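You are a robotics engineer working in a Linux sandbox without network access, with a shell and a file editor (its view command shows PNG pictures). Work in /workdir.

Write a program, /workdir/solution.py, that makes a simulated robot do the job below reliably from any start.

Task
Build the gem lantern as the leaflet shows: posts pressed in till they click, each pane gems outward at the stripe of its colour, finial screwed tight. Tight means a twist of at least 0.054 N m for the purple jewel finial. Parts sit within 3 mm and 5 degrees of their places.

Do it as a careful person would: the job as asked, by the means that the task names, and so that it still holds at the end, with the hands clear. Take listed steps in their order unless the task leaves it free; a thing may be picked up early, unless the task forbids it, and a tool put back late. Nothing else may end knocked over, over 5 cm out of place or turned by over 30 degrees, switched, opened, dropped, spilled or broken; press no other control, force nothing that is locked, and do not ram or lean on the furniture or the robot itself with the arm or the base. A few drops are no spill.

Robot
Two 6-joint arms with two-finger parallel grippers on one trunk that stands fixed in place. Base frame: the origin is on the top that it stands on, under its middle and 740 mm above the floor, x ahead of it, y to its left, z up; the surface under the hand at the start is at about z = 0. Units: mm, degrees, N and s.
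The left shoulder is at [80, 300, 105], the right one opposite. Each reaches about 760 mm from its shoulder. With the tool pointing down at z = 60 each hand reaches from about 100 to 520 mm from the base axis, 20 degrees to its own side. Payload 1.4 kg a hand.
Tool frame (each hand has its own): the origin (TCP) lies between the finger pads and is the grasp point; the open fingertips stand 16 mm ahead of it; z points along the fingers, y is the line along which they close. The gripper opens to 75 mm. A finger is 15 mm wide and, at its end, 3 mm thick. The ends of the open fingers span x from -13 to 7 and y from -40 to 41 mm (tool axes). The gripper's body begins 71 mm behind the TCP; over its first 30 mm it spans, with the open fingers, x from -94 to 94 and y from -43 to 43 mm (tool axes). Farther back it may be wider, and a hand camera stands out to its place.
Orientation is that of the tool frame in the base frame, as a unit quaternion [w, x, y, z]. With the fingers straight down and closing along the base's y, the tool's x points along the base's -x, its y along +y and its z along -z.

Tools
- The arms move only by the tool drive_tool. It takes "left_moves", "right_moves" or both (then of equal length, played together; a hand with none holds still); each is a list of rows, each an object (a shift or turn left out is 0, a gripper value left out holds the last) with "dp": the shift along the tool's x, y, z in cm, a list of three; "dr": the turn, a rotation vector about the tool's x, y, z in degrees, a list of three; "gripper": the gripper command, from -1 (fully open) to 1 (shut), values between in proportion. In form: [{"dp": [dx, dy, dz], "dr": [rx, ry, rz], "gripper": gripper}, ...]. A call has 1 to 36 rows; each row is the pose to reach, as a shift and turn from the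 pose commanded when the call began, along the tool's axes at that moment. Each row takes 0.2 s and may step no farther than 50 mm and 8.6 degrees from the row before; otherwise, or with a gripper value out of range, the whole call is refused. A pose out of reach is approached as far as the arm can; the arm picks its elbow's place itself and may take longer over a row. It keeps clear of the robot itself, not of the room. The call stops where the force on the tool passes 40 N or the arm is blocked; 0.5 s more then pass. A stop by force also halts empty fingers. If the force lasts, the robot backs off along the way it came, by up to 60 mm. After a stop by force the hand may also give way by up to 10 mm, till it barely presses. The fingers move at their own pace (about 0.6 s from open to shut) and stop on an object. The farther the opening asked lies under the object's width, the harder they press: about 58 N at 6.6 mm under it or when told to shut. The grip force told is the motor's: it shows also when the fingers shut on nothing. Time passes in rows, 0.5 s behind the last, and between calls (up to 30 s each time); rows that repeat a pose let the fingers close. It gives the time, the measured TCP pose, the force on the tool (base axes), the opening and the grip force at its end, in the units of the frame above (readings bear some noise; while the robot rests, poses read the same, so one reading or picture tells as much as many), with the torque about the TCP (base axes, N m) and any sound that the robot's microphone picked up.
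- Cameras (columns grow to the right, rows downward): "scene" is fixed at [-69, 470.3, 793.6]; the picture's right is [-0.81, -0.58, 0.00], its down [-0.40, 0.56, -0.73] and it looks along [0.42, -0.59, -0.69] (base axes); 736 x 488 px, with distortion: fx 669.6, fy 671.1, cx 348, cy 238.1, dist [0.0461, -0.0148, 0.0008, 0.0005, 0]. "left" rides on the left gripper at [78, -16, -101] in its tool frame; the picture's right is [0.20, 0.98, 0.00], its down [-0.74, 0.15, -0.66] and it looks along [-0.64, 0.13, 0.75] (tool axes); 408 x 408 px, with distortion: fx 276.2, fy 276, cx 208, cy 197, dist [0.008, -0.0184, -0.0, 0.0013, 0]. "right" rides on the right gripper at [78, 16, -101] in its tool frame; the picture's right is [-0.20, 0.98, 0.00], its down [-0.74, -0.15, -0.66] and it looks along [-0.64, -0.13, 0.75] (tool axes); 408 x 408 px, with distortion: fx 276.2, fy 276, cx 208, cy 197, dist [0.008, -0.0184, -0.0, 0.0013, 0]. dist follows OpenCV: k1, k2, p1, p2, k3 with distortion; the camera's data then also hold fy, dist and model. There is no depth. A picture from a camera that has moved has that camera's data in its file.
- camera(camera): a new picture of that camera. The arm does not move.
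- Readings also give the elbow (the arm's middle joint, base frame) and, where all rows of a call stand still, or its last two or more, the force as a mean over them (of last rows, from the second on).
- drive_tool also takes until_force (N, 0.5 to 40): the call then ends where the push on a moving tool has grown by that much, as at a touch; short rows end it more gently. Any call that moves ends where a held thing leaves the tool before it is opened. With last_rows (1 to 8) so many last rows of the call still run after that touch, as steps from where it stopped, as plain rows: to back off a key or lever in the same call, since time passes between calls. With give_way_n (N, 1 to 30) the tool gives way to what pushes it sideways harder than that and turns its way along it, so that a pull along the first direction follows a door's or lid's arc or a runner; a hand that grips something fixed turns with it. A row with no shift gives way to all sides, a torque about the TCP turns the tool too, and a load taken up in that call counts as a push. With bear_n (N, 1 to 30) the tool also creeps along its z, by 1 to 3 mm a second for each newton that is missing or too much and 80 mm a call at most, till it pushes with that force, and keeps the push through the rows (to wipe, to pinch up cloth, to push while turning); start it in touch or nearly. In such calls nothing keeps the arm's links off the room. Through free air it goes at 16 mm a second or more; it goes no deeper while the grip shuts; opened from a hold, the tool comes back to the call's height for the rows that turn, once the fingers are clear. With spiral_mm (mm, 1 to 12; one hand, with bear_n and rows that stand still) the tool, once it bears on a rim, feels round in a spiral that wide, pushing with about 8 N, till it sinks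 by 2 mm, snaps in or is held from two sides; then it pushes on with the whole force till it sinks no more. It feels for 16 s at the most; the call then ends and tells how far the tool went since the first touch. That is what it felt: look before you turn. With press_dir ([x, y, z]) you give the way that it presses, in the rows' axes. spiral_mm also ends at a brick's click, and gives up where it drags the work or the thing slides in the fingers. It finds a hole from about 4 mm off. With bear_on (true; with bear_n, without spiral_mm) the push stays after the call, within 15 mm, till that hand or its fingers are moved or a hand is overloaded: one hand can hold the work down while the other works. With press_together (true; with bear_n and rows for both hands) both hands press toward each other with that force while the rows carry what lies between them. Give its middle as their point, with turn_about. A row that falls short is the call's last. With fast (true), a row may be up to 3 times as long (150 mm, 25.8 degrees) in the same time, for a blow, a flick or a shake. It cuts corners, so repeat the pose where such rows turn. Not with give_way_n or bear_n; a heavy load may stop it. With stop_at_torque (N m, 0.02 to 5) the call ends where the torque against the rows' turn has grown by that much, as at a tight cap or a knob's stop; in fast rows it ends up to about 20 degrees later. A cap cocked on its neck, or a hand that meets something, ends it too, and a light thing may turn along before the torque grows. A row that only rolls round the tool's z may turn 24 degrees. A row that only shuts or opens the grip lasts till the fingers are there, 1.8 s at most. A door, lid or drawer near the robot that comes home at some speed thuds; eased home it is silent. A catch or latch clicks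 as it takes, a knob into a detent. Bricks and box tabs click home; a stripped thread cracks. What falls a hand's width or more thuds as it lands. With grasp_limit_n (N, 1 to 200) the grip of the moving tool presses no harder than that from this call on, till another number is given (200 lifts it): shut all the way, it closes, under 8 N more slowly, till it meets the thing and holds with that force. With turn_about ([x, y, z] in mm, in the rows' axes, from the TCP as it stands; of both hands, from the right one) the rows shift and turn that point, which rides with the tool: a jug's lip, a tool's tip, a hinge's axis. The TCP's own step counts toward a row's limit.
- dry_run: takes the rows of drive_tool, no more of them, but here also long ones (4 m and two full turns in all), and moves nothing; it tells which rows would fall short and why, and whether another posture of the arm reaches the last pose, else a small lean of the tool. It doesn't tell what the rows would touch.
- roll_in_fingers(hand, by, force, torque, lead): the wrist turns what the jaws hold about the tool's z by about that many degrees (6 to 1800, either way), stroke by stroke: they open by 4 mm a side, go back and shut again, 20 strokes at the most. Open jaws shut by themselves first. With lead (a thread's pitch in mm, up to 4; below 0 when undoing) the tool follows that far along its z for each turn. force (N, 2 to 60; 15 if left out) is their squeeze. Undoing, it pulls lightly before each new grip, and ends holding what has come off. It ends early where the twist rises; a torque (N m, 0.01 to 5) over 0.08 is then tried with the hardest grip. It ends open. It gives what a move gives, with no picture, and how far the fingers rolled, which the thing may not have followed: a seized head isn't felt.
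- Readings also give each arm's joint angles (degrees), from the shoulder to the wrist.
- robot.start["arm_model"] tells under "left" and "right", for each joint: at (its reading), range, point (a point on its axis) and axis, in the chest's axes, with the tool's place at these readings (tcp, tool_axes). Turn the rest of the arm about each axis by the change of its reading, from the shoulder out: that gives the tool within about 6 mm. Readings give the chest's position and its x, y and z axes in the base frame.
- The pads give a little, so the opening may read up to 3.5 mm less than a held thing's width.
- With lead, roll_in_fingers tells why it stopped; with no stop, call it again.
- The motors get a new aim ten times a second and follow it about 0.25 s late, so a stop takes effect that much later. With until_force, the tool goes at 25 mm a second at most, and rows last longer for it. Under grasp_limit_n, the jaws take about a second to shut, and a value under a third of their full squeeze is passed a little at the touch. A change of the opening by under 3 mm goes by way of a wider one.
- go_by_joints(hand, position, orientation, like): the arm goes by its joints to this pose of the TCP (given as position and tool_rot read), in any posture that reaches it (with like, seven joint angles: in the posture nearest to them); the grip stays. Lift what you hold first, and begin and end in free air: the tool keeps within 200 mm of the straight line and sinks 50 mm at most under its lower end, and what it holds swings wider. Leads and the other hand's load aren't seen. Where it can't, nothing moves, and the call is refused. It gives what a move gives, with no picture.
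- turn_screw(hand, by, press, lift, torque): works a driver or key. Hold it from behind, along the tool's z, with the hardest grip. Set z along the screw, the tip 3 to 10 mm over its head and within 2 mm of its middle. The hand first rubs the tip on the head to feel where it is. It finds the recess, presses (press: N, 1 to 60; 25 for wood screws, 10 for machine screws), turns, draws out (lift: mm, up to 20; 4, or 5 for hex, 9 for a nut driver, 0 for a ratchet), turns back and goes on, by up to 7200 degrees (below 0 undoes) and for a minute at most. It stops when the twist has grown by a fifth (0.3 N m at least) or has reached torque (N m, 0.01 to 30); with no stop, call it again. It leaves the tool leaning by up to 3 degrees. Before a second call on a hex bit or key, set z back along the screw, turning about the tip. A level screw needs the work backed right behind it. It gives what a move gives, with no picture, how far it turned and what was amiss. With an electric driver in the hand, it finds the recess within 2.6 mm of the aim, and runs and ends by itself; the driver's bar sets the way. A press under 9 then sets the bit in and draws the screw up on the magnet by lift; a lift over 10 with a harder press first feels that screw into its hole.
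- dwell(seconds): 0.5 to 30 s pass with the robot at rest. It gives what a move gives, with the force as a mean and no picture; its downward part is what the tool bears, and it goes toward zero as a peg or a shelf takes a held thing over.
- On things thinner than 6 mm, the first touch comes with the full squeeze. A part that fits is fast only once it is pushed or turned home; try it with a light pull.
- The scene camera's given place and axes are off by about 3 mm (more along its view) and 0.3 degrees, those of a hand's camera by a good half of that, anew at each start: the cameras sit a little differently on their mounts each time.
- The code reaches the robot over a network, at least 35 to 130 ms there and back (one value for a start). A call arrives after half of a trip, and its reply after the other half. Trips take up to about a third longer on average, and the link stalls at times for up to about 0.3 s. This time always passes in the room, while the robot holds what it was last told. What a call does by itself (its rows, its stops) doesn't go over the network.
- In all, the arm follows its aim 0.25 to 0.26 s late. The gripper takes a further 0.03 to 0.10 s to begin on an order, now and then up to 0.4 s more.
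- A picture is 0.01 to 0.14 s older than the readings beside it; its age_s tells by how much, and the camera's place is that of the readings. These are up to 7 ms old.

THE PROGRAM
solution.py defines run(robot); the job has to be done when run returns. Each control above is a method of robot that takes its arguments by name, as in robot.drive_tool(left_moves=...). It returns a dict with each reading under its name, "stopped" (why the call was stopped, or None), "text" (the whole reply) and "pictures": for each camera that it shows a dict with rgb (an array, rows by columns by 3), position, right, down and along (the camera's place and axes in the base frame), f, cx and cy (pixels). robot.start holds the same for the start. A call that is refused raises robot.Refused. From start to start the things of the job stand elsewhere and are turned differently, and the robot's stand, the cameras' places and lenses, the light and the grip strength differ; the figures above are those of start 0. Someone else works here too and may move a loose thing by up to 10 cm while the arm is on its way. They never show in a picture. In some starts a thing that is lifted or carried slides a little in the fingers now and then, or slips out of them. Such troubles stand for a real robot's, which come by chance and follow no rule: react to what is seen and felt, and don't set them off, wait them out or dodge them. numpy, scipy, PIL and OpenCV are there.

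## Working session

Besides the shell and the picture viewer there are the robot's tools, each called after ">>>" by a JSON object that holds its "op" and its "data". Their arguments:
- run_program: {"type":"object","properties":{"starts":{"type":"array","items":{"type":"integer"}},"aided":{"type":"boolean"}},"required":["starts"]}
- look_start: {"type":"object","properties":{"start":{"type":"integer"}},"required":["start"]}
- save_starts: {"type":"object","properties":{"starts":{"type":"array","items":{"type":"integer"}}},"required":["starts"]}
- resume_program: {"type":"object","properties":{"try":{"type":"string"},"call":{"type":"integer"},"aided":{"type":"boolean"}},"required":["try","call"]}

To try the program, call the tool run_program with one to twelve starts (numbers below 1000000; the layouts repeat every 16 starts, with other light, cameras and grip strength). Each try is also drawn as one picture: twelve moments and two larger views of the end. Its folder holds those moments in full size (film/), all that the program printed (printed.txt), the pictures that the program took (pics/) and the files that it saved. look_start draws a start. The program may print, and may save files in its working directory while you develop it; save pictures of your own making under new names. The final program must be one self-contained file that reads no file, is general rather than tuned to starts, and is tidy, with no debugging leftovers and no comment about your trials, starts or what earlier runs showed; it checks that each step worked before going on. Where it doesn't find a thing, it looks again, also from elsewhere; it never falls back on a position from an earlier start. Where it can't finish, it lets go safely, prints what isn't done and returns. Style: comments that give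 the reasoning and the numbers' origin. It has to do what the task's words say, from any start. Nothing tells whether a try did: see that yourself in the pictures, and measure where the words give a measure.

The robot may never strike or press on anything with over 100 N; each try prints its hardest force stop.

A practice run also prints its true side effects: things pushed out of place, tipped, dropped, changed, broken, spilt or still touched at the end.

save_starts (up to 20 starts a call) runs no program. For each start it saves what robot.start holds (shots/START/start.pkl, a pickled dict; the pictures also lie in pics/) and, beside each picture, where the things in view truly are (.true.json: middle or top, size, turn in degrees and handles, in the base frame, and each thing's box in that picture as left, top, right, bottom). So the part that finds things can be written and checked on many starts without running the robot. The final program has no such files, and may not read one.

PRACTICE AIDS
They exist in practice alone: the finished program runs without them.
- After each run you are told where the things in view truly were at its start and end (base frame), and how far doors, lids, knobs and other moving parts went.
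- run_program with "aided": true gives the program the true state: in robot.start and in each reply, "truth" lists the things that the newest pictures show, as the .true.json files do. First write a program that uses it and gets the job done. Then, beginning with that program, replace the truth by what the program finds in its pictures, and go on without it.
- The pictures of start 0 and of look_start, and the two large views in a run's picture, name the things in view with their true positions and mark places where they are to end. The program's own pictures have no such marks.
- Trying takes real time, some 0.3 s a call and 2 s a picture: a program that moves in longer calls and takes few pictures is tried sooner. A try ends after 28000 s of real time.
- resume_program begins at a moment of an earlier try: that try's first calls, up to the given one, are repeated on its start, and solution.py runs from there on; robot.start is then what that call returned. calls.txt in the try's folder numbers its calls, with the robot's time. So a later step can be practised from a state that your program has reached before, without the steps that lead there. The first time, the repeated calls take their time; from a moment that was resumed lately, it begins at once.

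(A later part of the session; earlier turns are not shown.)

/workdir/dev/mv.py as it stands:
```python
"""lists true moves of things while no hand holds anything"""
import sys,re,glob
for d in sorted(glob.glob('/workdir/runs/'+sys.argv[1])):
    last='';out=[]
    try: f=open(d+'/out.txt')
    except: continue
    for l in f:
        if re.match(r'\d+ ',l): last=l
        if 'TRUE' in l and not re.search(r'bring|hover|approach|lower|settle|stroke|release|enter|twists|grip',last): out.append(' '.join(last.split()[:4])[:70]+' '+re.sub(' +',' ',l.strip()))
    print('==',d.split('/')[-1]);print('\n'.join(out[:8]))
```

>>> {"op": "run_program", "data": {"starts": [107,99,104,61,69,48], "aided": true}}

```text
start 107: the program ran to its end; ended at 1061 s after 533 calls; force stops 0; side effects: none; picture: runs/028_start107/film.png
truly, at the start (base frame, mm): battery candle middle [169.0, -528.0, 19.0], turned 93.0 degrees; blue gem pane middle [403.0, 105.0, 58.0], turned -90.0 degrees; yellow gem pane middle [403.0, -15.0, 58.0], turned -90.0 degrees; green gem pane middle [403.0, -395.0, 58.0], turned -90.0 degrees; red gem pane middle [403.0, -515.0, 58.0], turned -90.0 degrees; black lantern roof middle [499.0, -504.0, 38.0], turned 162.0 degrees; grooved corner post middle [260.0, 110.0, 70.0], turned -90.0 degrees; grooved corner post middle [260.0, 60.0, 70.0], turned -90.0 degrees; grooved corner post middle [260.0, 10.0, 70.0], turned -90.0 degrees; grooved corner post middle [260.0, -40.0, 70.0], turned -90.0 degrees; purple jewel finial middle [293.0, -595.0, 25.0], turned -132.0 degrees; white washing basket middle [415.0, 340.0, 30.0], turned -90.0 degrees; pink t-shirt middle [314.0, 335.0, 36.0], its own corners (two of the hem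, then the upper outer ends) [[307.0, 399.0, 5.0], [294.0, 367.0, 6.0], [333.0, 257.0, 5.0], [282.0, 413.0, 6.0]], the middle of its top edge [346.0, 394.0, 37.0], 20% lying open; black lantern plinth middle [310.0, -205.0, 21.0], turned -90.0 degrees; lantern project board middle [345.0, -205.0, 16.0], turned -90.0 degrees; yellow t-shirt middle [558.0, 335.0, 36.0], its own corners (two of the hem, then the upper outer ends) [[551.0, 399.0, 5.0], [538.0, 367.0, 6.0], [577.0, 257.0, 5.0], [526.0, 413.0, 6.0]], the middle of its top edge [590.0, 394.0, 37.0], 20% lying open
truly, at the end (base frame, mm): blue gem pane middle [355.0, -206.0, 82.0], turned 90.0 degrees; red gem pane middle [264.0, -206.0, 82.0], turned -90.0 degrees; black lantern roof middle [309.0, -206.0, 156.0], turned 180.0 degrees; grooved corner post middle [264.0, -161.0, 77.0], turned 0.0 degrees; grooved corner post middle [355.0, -251.0, 77.0], turned -179.0 degrees; purple jewel finial middle [309.0, -206.0, 195.0], turned 53.0 degrees; pink t-shirt middle [314.0, 335.0, 36.0], its own corners (two of the hem, then the upper outer ends) [[307.0, 399.0, 5.0], [294.0, 367.0, 6.0], [333.0, 257.0, 5.0], [282.0, 413.0, 6.0]], the middle of its top edge [346.0, 394.0, 37.0], 20% lying open; black lantern plinth middle [309.0, -206.0, 21.0], turned -90.0 degrees; white washing basket middle [415.0, 340.0, 30.0], turned -90.0 degrees; lantern project board middle [345.0, -205.0, 16.0], turned -90.0 degrees; yellow t-shirt middle [558.0, 335.0, 36.0], its own corners (two of the hem, then the upper outer ends) [[551.0, 399.0, 5.0], [538.0, 367.0, 6.0], [577.0, 257.0, 5.0], [526.0, 413.0, 6.0]], the middle of its top edge [590.0, 394.0, 37.0], 20% lying open
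532 The finial bears a twist of 0.11 N m
533 Done: the lantern is built
calls 533 real 983 cpu 63

start 99: the program ran to its end; ended at 1080 s after 506 calls; force stops 0; side effects: none; picture: runs/028_start99/film.png
truly, at the start (base frame, mm): battery candle middle [198.0, -141.0, 33.0], turned -179.0 degrees; blue gem pane middle [403.0, 205.0, 58.0], turned -90.0 degrees; yellow gem pane middle [403.0, 85.0, 58.0], turned -90.0 degrees; green gem pane middle [403.0, -295.0, 58.0], turned -90.0 degrees; red gem pane middle [403.0, -415.0, 58.0], turned -90.0 degrees; black lantern roof middle [194.0, -317.0, 38.0], turned -13.0 degrees; grooved corner post middle [260.0, 210.0, 70.0], turned -90.0 degrees; grooved corner post middle [260.0, 160.0, 70.0], turned -90.0 degrees; grooved corner post middle [260.0, 110.0, 70.0], turned -90.0 degrees; grooved corner post middle [260.0, 60.0, 70.0], turned -90.0 degrees; purple jewel finial middle [259.0, -582.0, 13.0], turned 2.0 degrees; white washing basket middle [415.0, 440.0, 30.0], turned -90.0 degrees; pink t-shirt middle [314.0, 435.0, 36.0], its own corners (two of the hem, then the upper outer ends) [[307.0, 499.0, 5.0], [294.0, 467.0, 6.0], [333.0, 357.0, 5.0], [282.0, 513.0, 6.0]], the middle of its top edge [346.0, 494.0, 37.0], 20% lying open; yellow t-shirt middle [558.0, 435.0, 36.0], its own corners (two of the hem, then the upper outer ends) [[551.0, 499.0, 5.0], [538.0, 467.0, 6.0], [577.0, 357.0, 5.0], [526.0, 513.0, 6.0]], the middle of its top edge [590.0, 494.0, 37.0], 20% lying open; black lantern plinth middle [310.0, -105.0, 21.0], turned -90.0 degrees; lantern project board middle [345.0, -105.0, 16.0], turned -90.0 degrees
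truly, at the end (base frame, mm): battery candle middle [309.0, -106.0, 54.0], turned -30.0 degrees; blue gem pane middle [355.0, -106.0, 82.0], turned 89.0 degrees; yellow gem pane middle [309.0, -60.0, 82.0], turned 179.0 degrees; red gem pane middle [263.0, -104.0, 82.0], turned -91.0 degrees; black lantern roof middle [309.0, -106.0, 156.0], turned -91.0 degrees; grooved corner post middle [264.0, -60.0, 77.0], turned 179.0 degrees; grooved corner post middle [354.0, -61.0, 77.0], turned -92.0 degrees; grooved corner post middle [263.0, -150.0, 77.0], turned 179.0 degrees; grooved corner post middle [353.0, -151.0, 77.0], turned 180.0 degrees; purple jewel finial middle [309.0, -106.0, 195.0], turned -4.0 degrees; pink t-shirt middle [314.0, 435.0, 36.0], its own corners (two of the hem, then the upper outer ends) [[307.0, 499.0, 5.0], [294.0, 467.0, 6.0], [333.0, 357.0, 5.0], [282.0, 513.0, 6.0]], the middle of its top edge [346.0, 494.0, 37.0], 20% lying open; white washing basket middle [415.0, 440.0, 30.0], turned -90.0 degrees; black lantern plinth middle [309.0, -106.0, 21.0], turned -91.0 degrees
505 The finial bears a twist of 0.15 N m
506 Done: the lantern is built
calls 506 real 999 cpu 81

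start 104: the program ran to its end; ended at 1020 s after 520 calls; force stops 0; side effects: none; picture: runs/028_start104/film.png
truly, at the start (base frame, mm): battery candle middle [417.0, -162.0, 38.0], turned -175.0 degrees; blue gem pane middle [403.0, 105.0, 58.0], turned -90.0 degrees; yellow gem pane middle [403.0, -15.0, 58.0], turned -90.0 degrees; green gem pane middle [403.0, -395.0, 58.0], turned -90.0 degrees; red gem pane middle [403.0, -515.0, 58.0], turned -90.0 degrees; black lantern roof middle [189.0, -377.0, 38.0], turned 100.0 degrees; grooved corner post middle [260.0, 110.0, 70.0], turned -90.0 degrees; grooved corner post middle [260.0, 60.0, 70.0], turned -90.0 degrees; grooved corner post middle [260.0, 10.0, 70.0], turned -90.0 degrees; grooved corner post middle [260.0, -40.0, 70.0], turned -90.0 degrees; purple jewel finial middle [189.0, -584.0, 16.0], turned -33.0 degrees; white washing basket middle [415.0, 340.0, 30.0], turned -90.0 degrees; pink t-shirt middle [314.0, 335.0, 36.0], its own corners (two of the hem, then the upper outer ends) [[307.0, 399.0, 5.0], [294.0, 367.0, 6.0], [333.0, 257.0, 5.0], [282.0, 413.0, 6.0]], the middle of its top edge [346.0, 394.0, 37.0], 20% lying open; black lantern plinth middle [310.0, -205.0, 21.0], turned -90.0 degrees; lantern project board middle [345.0, -205.0, 16.0], turned -90.0 degrees; yellow t-shirt middle [558.0, 335.0, 36.0], its own corners (two of the hem, then the upper outer ends) [[551.0, 399.0, 5.0], [538.0, 367.0, 6.0], [577.0, 257.0, 5.0], [526.0, 413.0, 6.0]], the middle of its top edge [590.0, 394.0, 37.0], 20% lying open
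truly, at the end (base frame, mm): blue gem pane middle [356.0, -206.0, 82.0], turned 90.0 degrees; yellow gem pane middle [309.0, -160.0, 82.0], turned 180.0 degrees; red gem pane middle [264.0, -205.0, 82.0], turned -90.0 degrees; black lantern roof middle [310.0, -206.0, 156.0], turned 180.0 degrees; grooved corner post middle [265.0, -161.0, 77.0], turned 0.0 degrees; grooved corner post middle [355.0, -161.0, 77.0], turned -179.0 degrees; grooved corner post middle [265.0, -251.0, 77.0], turned 179.0 degrees; purple jewel finial middle [310.0, -206.0, 195.0], turned 170.0 degrees; pink t-shirt middle [314.0, 335.0, 36.0], its own corners (two of the hem, then the upper outer ends) [[307.0, 399.0, 5.0], [294.0, 367.0, 6.0], [333.0, 257.0, 5.0], [282.0, 413.0, 6.0]], the middle of its top edge [346.0, 394.0, 37.0], 20% lying open; white washing basket middle [415.0, 340.0, 30.0], turned -90.0 degrees; black lantern plinth middle [310.0, -206.0, 21.0], turned -90.0 degrees; lantern project board middle [345.0, -205.0, 16.0], turned -90.0 degrees; yellow t-shirt middle [558.0, 335.0, 36.0], its own corners (two of the hem, then the upper outer ends) [[551.0, 399.0, 5.0], [538.0, 367.0, 6.0], [577.0, 257.0, 5.0], [526.0, 413.0, 6.0]], the middle of its top edge [590.0, 394.0, 37.0], 20% lying open
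519 The finial bears a twist of 0.18 N m
520 Done: the lantern is built
calls 520 real 947 cpu 56

start 61: the program ran to its end; ended at 1042 s after 501 calls; force stops 0; side effects: none; picture: runs/028_start61/film.png
truly, at the start (base frame, mm): battery candle middle [234.0, -187.0, 38.0], turned 142.0 degrees; blue gem pane middle [403.0, 255.0, 58.0], turned -90.0 degrees; yellow gem pane middle [403.0, 135.0, 58.0], turned -90.0 degrees; green gem pane middle [403.0, -245.0, 58.0], turned -90.0 degrees; red gem pane middle [403.0, -365.0, 58.0], turned -90.0 degrees; black lantern roof middle [239.0, -346.0, 40.0], turned 17.0 degrees; grooved corner post middle [260.0, 260.0, 70.0], turned -90.0 degrees; grooved corner post middle [260.0, 210.0, 70.0], turned -90.0 degrees; grooved corner post middle [260.0, 160.0, 70.0], turned -90.0 degrees; grooved corner post middle [260.0, 110.0, 70.0], turned -90.0 degrees; purple jewel finial middle [303.0, -501.0, 16.0], turned 171.0 degrees; white washing basket middle [415.0, 490.0, 30.0], turned -90.0 degrees; pink t-shirt middle [314.0, 485.0, 36.0], its own corners (two of the hem, then the upper outer ends) [[307.0, 549.0, 5.0], [294.0, 517.0, 6.0], [333.0, 407.0, 5.0], [282.0, 563.0, 6.0]], the middle of its top edge [346.0, 544.0, 37.0], 20% lying open; yellow t-shirt middle [558.0, 485.0, 36.0], its own corners (two of the hem, then the upper outer ends) [[551.0, 549.0, 5.0], [538.0, 517.0, 6.0], [577.0, 407.0, 5.0], [526.0, 563.0, 6.0]], the middle of its top edge [590.0, 544.0, 37.0], 20% lying open; black lantern plinth middle [310.0, -55.0, 21.0], turned -90.0 degrees; lantern project board middle [345.0, -55.0, 16.0], turned -90.0 degrees
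truly, at the end (base frame, mm): battery candle middle [310.0, -56.0, 54.0], turned 1.0 degrees; blue gem pane middle [356.0, -56.0, 82.0], turned 90.0 degrees; yellow gem pane middle [310.0, -9.0, 82.0], turned 180.0 degrees; green gem pane middle [310.0, -102.0, 82.0], turned 0.0 degrees; red gem pane middle [264.0, -55.0, 82.0], turned -91.0 degrees; black lantern roof middle [310.0, -55.0, 156.0], turned 179.0 degrees; grooved corner post middle [265.0, -10.0, 77.0], turned 179.0 degrees; grooved corner post middle [355.0, -11.0, 77.0], turned -91.0 degrees; grooved corner post middle [265.0, -100.0, 77.0], turned 179.0 degrees; grooved corner post middle [355.0, -101.0, 77.0], turned -1.0 degrees; purple jewel finial middle [310.0, -55.0, 195.0], turned 33.0 degrees; pink t-shirt middle [314.0, 485.0, 36.0], its own corners (two of the hem, then the upper outer ends) [[307.0, 549.0, 5.0], [294.0, 517.0, 6.0], [333.0, 407.0, 5.0], [282.0, 563.0, 6.0]], the middle of its top edge [346.0, 544.0, 37.0], 20% lying open; white washing basket middle [415.0, 490.0, 30.0], turned -90.0 degrees; black lantern plinth middle [310.0, -55.0, 21.0], turned -90.0 degrees
371 Lost the finial; looking for it
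500 The finial bears a twist of 0.18 N m
501 Done: the lantern is built
calls 501 real 978 cpu 69

start 69: the program ran to its end; ended at 938 s after 476 calls; force stops 0; side effects: none; picture: runs/028_start69/film.png
truly, at the start (base frame, mm): battery candle middle [300.0, -109.0, 38.0], turned 178.0 degrees; blue gem pane middle [403.0, 355.0, 58.0], turned -90.0 degrees; yellow gem pane middle [403.0, 235.0, 58.0], turned -90.0 degrees; green gem pane middle [403.0, -145.0, 58.0], turned -90.0 degrees; red gem pane middle [403.0, -265.0, 58.0], turned -90.0 degrees; black lantern roof middle [277.0, -227.0, 40.0], turned 93.0 degrees; grooved corner post middle [260.0, 360.0, 70.0], turned -90.0 degrees; grooved corner post middle [260.0, 310.0, 70.0], turned -90.0 degrees; grooved corner post middle [260.0, 260.0, 70.0], turned -90.0 degrees; grooved corner post middle [260.0, 210.0, 70.0], turned -90.0 degrees; purple jewel finial middle [314.0, -338.0, 25.0], turned -116.0 degrees; lantern project board middle [345.0, 45.0, 16.0], turned -90.0 degrees; black lantern plinth middle [310.0, 45.0, 21.0], turned -90.0 degrees; white washing basket middle [415.0, 590.0, 30.0], turned -90.0 degrees; pink t-shirt middle [314.0, 585.0, 36.0], its own corners (two of the hem, then the upper outer ends) [[307.0, 649.0, 5.0], [294.0, 617.0, 6.0], [333.0, 507.0, 5.0], [282.0, 663.0, 6.0]], the middle of its top edge [346.0, 644.0, 37.0], 20% lying open; gem lantern leaflet middle [614.0, 45.0, 133.0], turned -86.0 degrees
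truly, at the end (base frame, mm): green gem pane middle [311.0, -1.0, 82.0], turned 0.0 degrees; red gem pane middle [265.0, 45.0, 82.0], turned -91.0 degrees; black lantern roof middle [310.0, 45.0, 156.0], turned -1.0 degrees; grooved corner post middle [266.0, 90.0, 77.0], turned -179.0 degrees; grooved corner post middle [265.0, 0.0, 77.0], turned 179.0 degrees; grooved corner post middle [355.0, 0.0, 77.0], turned -90.0 degrees; purple jewel finial middle [310.0, 45.0, 195.0], turned 8.0 degrees; pink t-shirt middle [314.0, 585.0, 36.0], its own corners (two of the hem, then the upper outer ends) [[307.0, 649.0, 5.0], [294.0, 617.0, 6.0], [333.0, 507.0, 5.0], [282.0, 663.0, 6.0]], the middle of its top edge [346.0, 644.0, 37.0], 20% lying open; white washing basket middle [415.0, 590.0, 30.0], turned -90.0 degrees
475 The finial bears a twist of 0.18 N m
476 Done: the lantern is built
calls 476 real 874 cpu 48

start 48: the program ran to its end; ended at 977 s after 477 calls; force stops 0; side effects: none; picture: runs/028_start48/film.png
truly, at the start (base frame, mm): battery candle middle [415.0, -174.0, 38.0], turned 106.0 degrees; blue gem pane middle [403.0, 105.0, 58.0], turned -90.0 degrees; yellow gem pane middle [403.0, -15.0, 58.0], turned -90.0 degrees; green gem pane middle [403.0, -395.0, 58.0], turned -90.0 degrees; red gem pane middle [403.0, -515.0, 58.0], turned -90.0 degrees; black lantern roof middle [219.0, -448.0, 40.0], turned -41.0 degrees; grooved corner post middle [260.0, 110.0, 70.0], turned -90.0 degrees; grooved corner post middle [260.0, 60.0, 70.0], turned -90.0 degrees; grooved corner post middle [260.0, 10.0, 70.0], turned -90.0 degrees; grooved corner post middle [260.0, -40.0, 70.0], turned -90.0 degrees; purple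 jewel finial middle [236.0, -593.0, 25.0], turned 171.0 degrees; white washing basket middle [415.0, 340.0, 30.0], turned -90.0 degrees; pink t-shirt middle [314.0, 335.0, 36.0], its own corners (two of the hem, then the upper outer ends) [[307.0, 399.0, 5.0], [294.0, 367.0, 6.0], [333.0, 257.0, 5.0], [282.0, 413.0, 6.0]], the middle of its top edge [346.0, 394.0, 37.0], 20% lying open; black lantern plinth middle [310.0, -205.0, 21.0], turned -90.0 degrees; lantern project board middle [345.0, -205.0, 16.0], turned -90.0 degrees; yellow t-shirt middle [558.0, 335.0, 36.0], its own corners (two of the hem, then the upper outer ends) [[551.0, 399.0, 5.0], [538.0, 367.0, 6.0], [577.0, 257.0, 5.0], [526.0, 413.0, 6.0]], the middle of its top edge [590.0, 394.0, 37.0], 20% lying open
truly, at the end (base frame, mm): blue gem pane middle [355.0, -205.0, 82.0], turned 90.0 degrees; red gem pane middle [264.0, -205.0, 82.0], turned -89.0 degrees; black lantern roof middle [310.0, -205.0, 156.0], turned -1.0 degrees; grooved corner post middle [265.0, -160.0, 77.0], turned 0.0 degrees; grooved corner post middle [265.0, -250.0, 77.0], turned -180.0 degrees; purple jewel finial middle [310.0, -205.0, 195.0], turned -96.0 degrees; pink t-shirt middle [314.0, 335.0, 36.0], its own corners (two of the hem, then the upper outer ends) [[307.0, 399.0, 5.0], [294.0, 367.0, 6.0], [333.0, 257.0, 5.0], [282.0, 413.0, 6.0]], the middle of its top edge [346.0, 394.0, 37.0], 20% lying open; black lantern plinth middle [310.0, -205.0, 21.0], turned -90.0 degrees; white washing basket middle [415.0, 340.0, 30.0], turned -90.0 degrees; lantern project board middle [345.0, -205.0, 16.0], turned -90.0 degrees; yellow t-shirt middle [558.0, 335.0, 36.0], its own corners (two of the hem, then the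 upper outer ends) [[551.0, 399.0, 5.0], [538.0, 367.0, 6.0], [577.0, 257.0, 5.0], [526.0, 413.0, 6.0]], the middle of its top edge [590.0, 394.0, 37.0], 20% lying open
326 Lost the roof; looking for it
476 The finial bears a twist of 0.19 N m
477 Done: the lantern is built
calls 477 real 917 cpu 57
```

```bash
cd /workdir/dev; python ck.py '028*'; python mv.py '028*'; cat lg.sh; ./lg.sh 028_start61 360 378 | cut -c1-220; echo; ./lg.sh 028_start48 316 332 | cut -c1-220
```

```text
28_start104 11 worst shift (1.4, 'purple jewel finial') yaw 1.0 tilt 0
28_start107 11 worst shift (1.1, 'battery candle') yaw 1.0 tilt 1
028_start48 11 worst shift (1.6, 'green gem pane') yaw 1.0 tilt 1
028_start61 11 worst shift (1.7, 'purple jewel finial') yaw 1.0 tilt 0
028_start69 11 worst shift (1.0, 'green gem pane') yaw 1.0 tilt 1
028_start99 11 worst shift (1.4, 'purple jewel finial') yaw 1.0 tilt 1
== 028_start104

== 028_start107

== 028_start48

== 028_start61
368 R pick>travel>follow 25 TRUE purple jewel finial [ -89. -481. 16.] 171.0 0
== 028_start69

== 028_start99

#!/bin/bash
# lg.sh RUN from to [grep -v pattern]
awk -v a=$2 -v b=$3 '/^[0-9]+ /{n=$1} n>=a&&n<=b' /workdir/runs/$1/out.txt | grep -vE "${4:-^CK}" | sed -E 's/ dcam \[[^]]*\]//; s/ sd\[[^]]*\]//; s/ +/ /g; s/\[ /[/g' | cut -c1-${W:-190}
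360 R enter>lower>line 4 t691 [308.8 -44.6 185.5] F [1.5 1.4 0.7] tz -0.01 w 27.1 g60 
 TRUE black lantern roof [-1. -1. 157.] 180.0 0
 strain at 1.0: 0.5 slack 0.0 [0.1 0.1 1.3]
361 R land>lower>line 3 t692 [308.9 -44.4 186.9] F [-0.3 -0.7 -2.1] tz 0.02 w 27.1 g60 
 strain at 2.0: -0.1 slack 0.0 [-0.1 -0.3 2.6]
362 R land>lower>line 4 t694 [309.1 -45.1 185.3] F [0.2 0.6 -0.1] tz -0.02 w 27.1 g60 
 strain at 0.0: 1.0 slack 0.0 [-0.3 0.6 1. ]
363 R land>lower>line 4 t695 [308.7 -45.2 184.9] F [2.1 1.6 5.5] tz 0.01 w 27.1 g60 
 strain at -2.0: 4.5 slack 0.0 [0.1 0.5 0.6]
364 R release>grip 3 t697 [309.1 -44.9 184.6] F [0.1 -0.3 0.9] tz 0.05 w 46.3 g0 
365 R release>line 8 t699 [310.5 -45.5 218.9] F [-1. -1.2 -0.9] tz -0.02 w 46.3 g0 
366 PIC right release>sight>look
 board 0.97 
 roof 0.90 [-0.2 -0.5 125.5] r[0.2 0.1 179.6] 
 roof 0.92 [-0.2 -0.6 125.6] r[0.2 0.1 179.6] 
SEATED roof True [0.3 0.4 0.5] r[-0.2 -0.1 -0.4]
SEATED roof True [0.3 0.4 0.5] r[-0.2 -0.1 -0.4]
367 PIC scene check_loose_parts>check_plinth>look
 plinth 0.93 [0.1 -0.1 33. ] r[0. 0. -0.] 
 board 0.92 
 roof 0.85 [-0.3 -0.4 125.5] r[0.2 0.1 179.6] 
 finial 0.89 [-5.9 -447.4 1.2] r[-2.4 0.6 6. ] 
 finial 0.87 [-5.2 -447.6 1. ] r[-3.4 0.5 9.2] 
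PLAN finial [('right', 1.3, 20)]
368 R pick>travel>follow 25 t706 [295.4 -514.1 62.3] F [-0.5 0. -0. ] tz -0.01 w 42.2 g0 
 TRUE purple jewel finial [-89. -481. 16.] 171.0 0
369 PIC right pick>sight>look
 board 0.84 
 finial 0.01 [-5.9 -447.4 1.2] r[-2.4 0.6 6. ] 
 finial 0.01 [-5.9 -447.4 1.2] r[-2.4 0.6 6. ] 
370 R back_off>grip 3 t707 [295.4 -514.1 62.3] F [-0.1 -0.1 -0. ] tz 0.04 w 42.2 g0 
371 R back_off>line 3 t708 [295.1 -514.2 63.5] F [-0.1 -0.1 -0.8] tz 0.00 w 42.2 g0 
! Lost the finial; looking for it
372 PIC scene check_loose_parts>check_plinth>look
 plinth 0.93 [-0. -0.1 33. ] r[0. 0. -0.1] 
 board 0.93 
 roof 0.83 [-0.4 -0.1 125.2] r[0.2 0.1 179.7] 
373 R check_loose_parts>find>confirm>close_ups>look_at>travel>follow 17 t713 [297.4 -496.1 116.4] F [-1.1 0.8 -0.9] tz 0.01 w 75.0 g0 
374 PIC right check_loose_parts>find>confirm>close_ups>look_at>look
 board 1.00 
 finial 0.00 [-5.9 -447.4 1.2] r[-2.4 0.6 6. ] 
 finial 0.00 [-5.9 -447.4 1.2] r[-2.4 0.6 6. ] 
375 R check_loose_parts>find>confirm>close_ups>look_at>travel>follow 18 t717 [301. -512.5 114.9] F [-1.3 1. -0.5] tz -0.01 w 75.0 g0 
376 PIC right check_loose_parts>find>confirm>close_ups>look_at>look
 board 0.90 
 finial 0.00 [-5.9 -447.4 1.2] r[-2.4 0.6 6. ] 
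 finial 0.00 [-5.9 -447.4 1.2] r[-2.4 0.6 6. ] 
377 R check_loose_parts>find>confirm>close_ups>look_at>travel>follow 12 t720 [286. -501.7 114.6] F [1.1 -0.3 0.4] tz 0.04 w 75.0 g0 
378 PIC right check_loose_parts>find>confirm>close_ups>look_at>look
 board 0.65 
 finial 0.00 [-5.9 -447.4 1.2] r[-2.4 0.6 6. ] 
 finial 0.00 [-5.9 -447.4 1.2] r[-2.4 0.6 6. ] 

316 PIC right pick>sight>look
 board 0.99 
 roof 0.95 [-91.6 -242.5 10. ] r[0.2 0. 49.1] 
317 R pick>line 3 t600 [218.1 -450.3 98.8] F [-0. 0.6 0.1] tz 0.02 w 46.5 g0 
318 R pick>line 8 until_force=12 t602 [217. -449.6 62.4] F [-0.5 -0. 0.7] tz -0.02 w 46.5 g0 
319 PIC right pick>sight>look
 board 0.99 
 roof 0.90 [-91.6 -242.5 9.9] r[0.2 0.1 49.1] 
 roof 0.92 [-91.5 -242.9 9.7] r[0.1 0. 49.6] 
320 R pick>settle>line 3 t604 [217.8 -450.4 61.5] F [-0.9 0.5 -0.5] tz -0.01 w 46.5 g0 
321 R pick>settle>line 3 t605 [217.2 -449.9 62.5] F [0.6 -1.1 0.3] tz 0.03 w 46.5 g0 
322 R pick>grip 6 grasp_limit_n=200 t607 [217.3 -449.4 62.5] F [0.1 -0.3 0.1] tz -0.01 w 27.4 g58 
323 R lift>bring 10 t610 [217.5 -448.4 89.3] F [-0.1 -0.2 -1.8] tz 0.01 w 27.4 g58 
 TRUE black lantern roof [-91. -242. 67.] -41.0 0
324 R hover>travel>follow 16 t612 [297.1 -369.6 204.7] F [1.2 -0.5 1.9] tz -0.02 w 0.0 g42 STOP stopped in row 8 (right hand): the held thing left the tool; the commanded pose is now the mea
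 TRUE black lantern roof [-72. -233. 40.] -38.0 0
325 R back_off>grip 3 t614 [297. -370.7 204.5] F [-0.3 0.1 -0.4] tz 0.05 w 45.7 g0 
326 R back_off>line 3 t615 [297. -370.7 204.5] F [-0.4 0.3 -0.2] tz 0.01 w 45.7 g0 
! Lost the roof; looking for it
327 PIC scene check_loose_parts>check_plinth>look
 plinth 0.99 [-0.4 0.4 33. ] r[0. 0. 0.1] 
 board 0.93 
 finial 0.73 [-73.2 -389. 10.7] r[-3. 3.2 9.2] 
 finial 0.83 [-73.9 -388.7 10.7] r[-4.7 6. -9.6] 
328 R check_loose_parts>find>confirm>close_ups>look_at>travel>follow 15 t619 [219.1 -451.9 137.6] F [0.7 -0.2 0.4] tz 0.02 w 75.0 g0 
329 PIC right check_loose_parts>find>confirm>close_ups>look_at>look
 board 1.00 
 roof 0.25 [-91.6 -242.5 9.9] r[0.2 0.1 49.1] 
 roof 0.65 [-72.6 -232.6 10.1] r[1.3 -1.6 51.9] 
330 R check_loose_parts>find>confirm>close_ups>look_at>travel>follow 18 t624 [218.7 -449.1 136.3] F [-0. -0.3 -0.1] tz -0.01 w 75.0 g0 
331 PIC right check_loose_parts>find>confirm>close_ups>look_at>look
 plinth 1.00 [-0.4 0.6 33. ] r[0. 0. 0.1] 
 board 0.97 
 roof 0.94 [-73.1 -233.1 9.2] r[0.8 -0.3 52.4] 
PLAN roof [('right', 0.7, 15)]
332 R pick>travel>follow 11 t627 [237.4 -439.3 98.2] F [0.1 0.2 -0.1] tz 0.04 w 45.5 g0 
```

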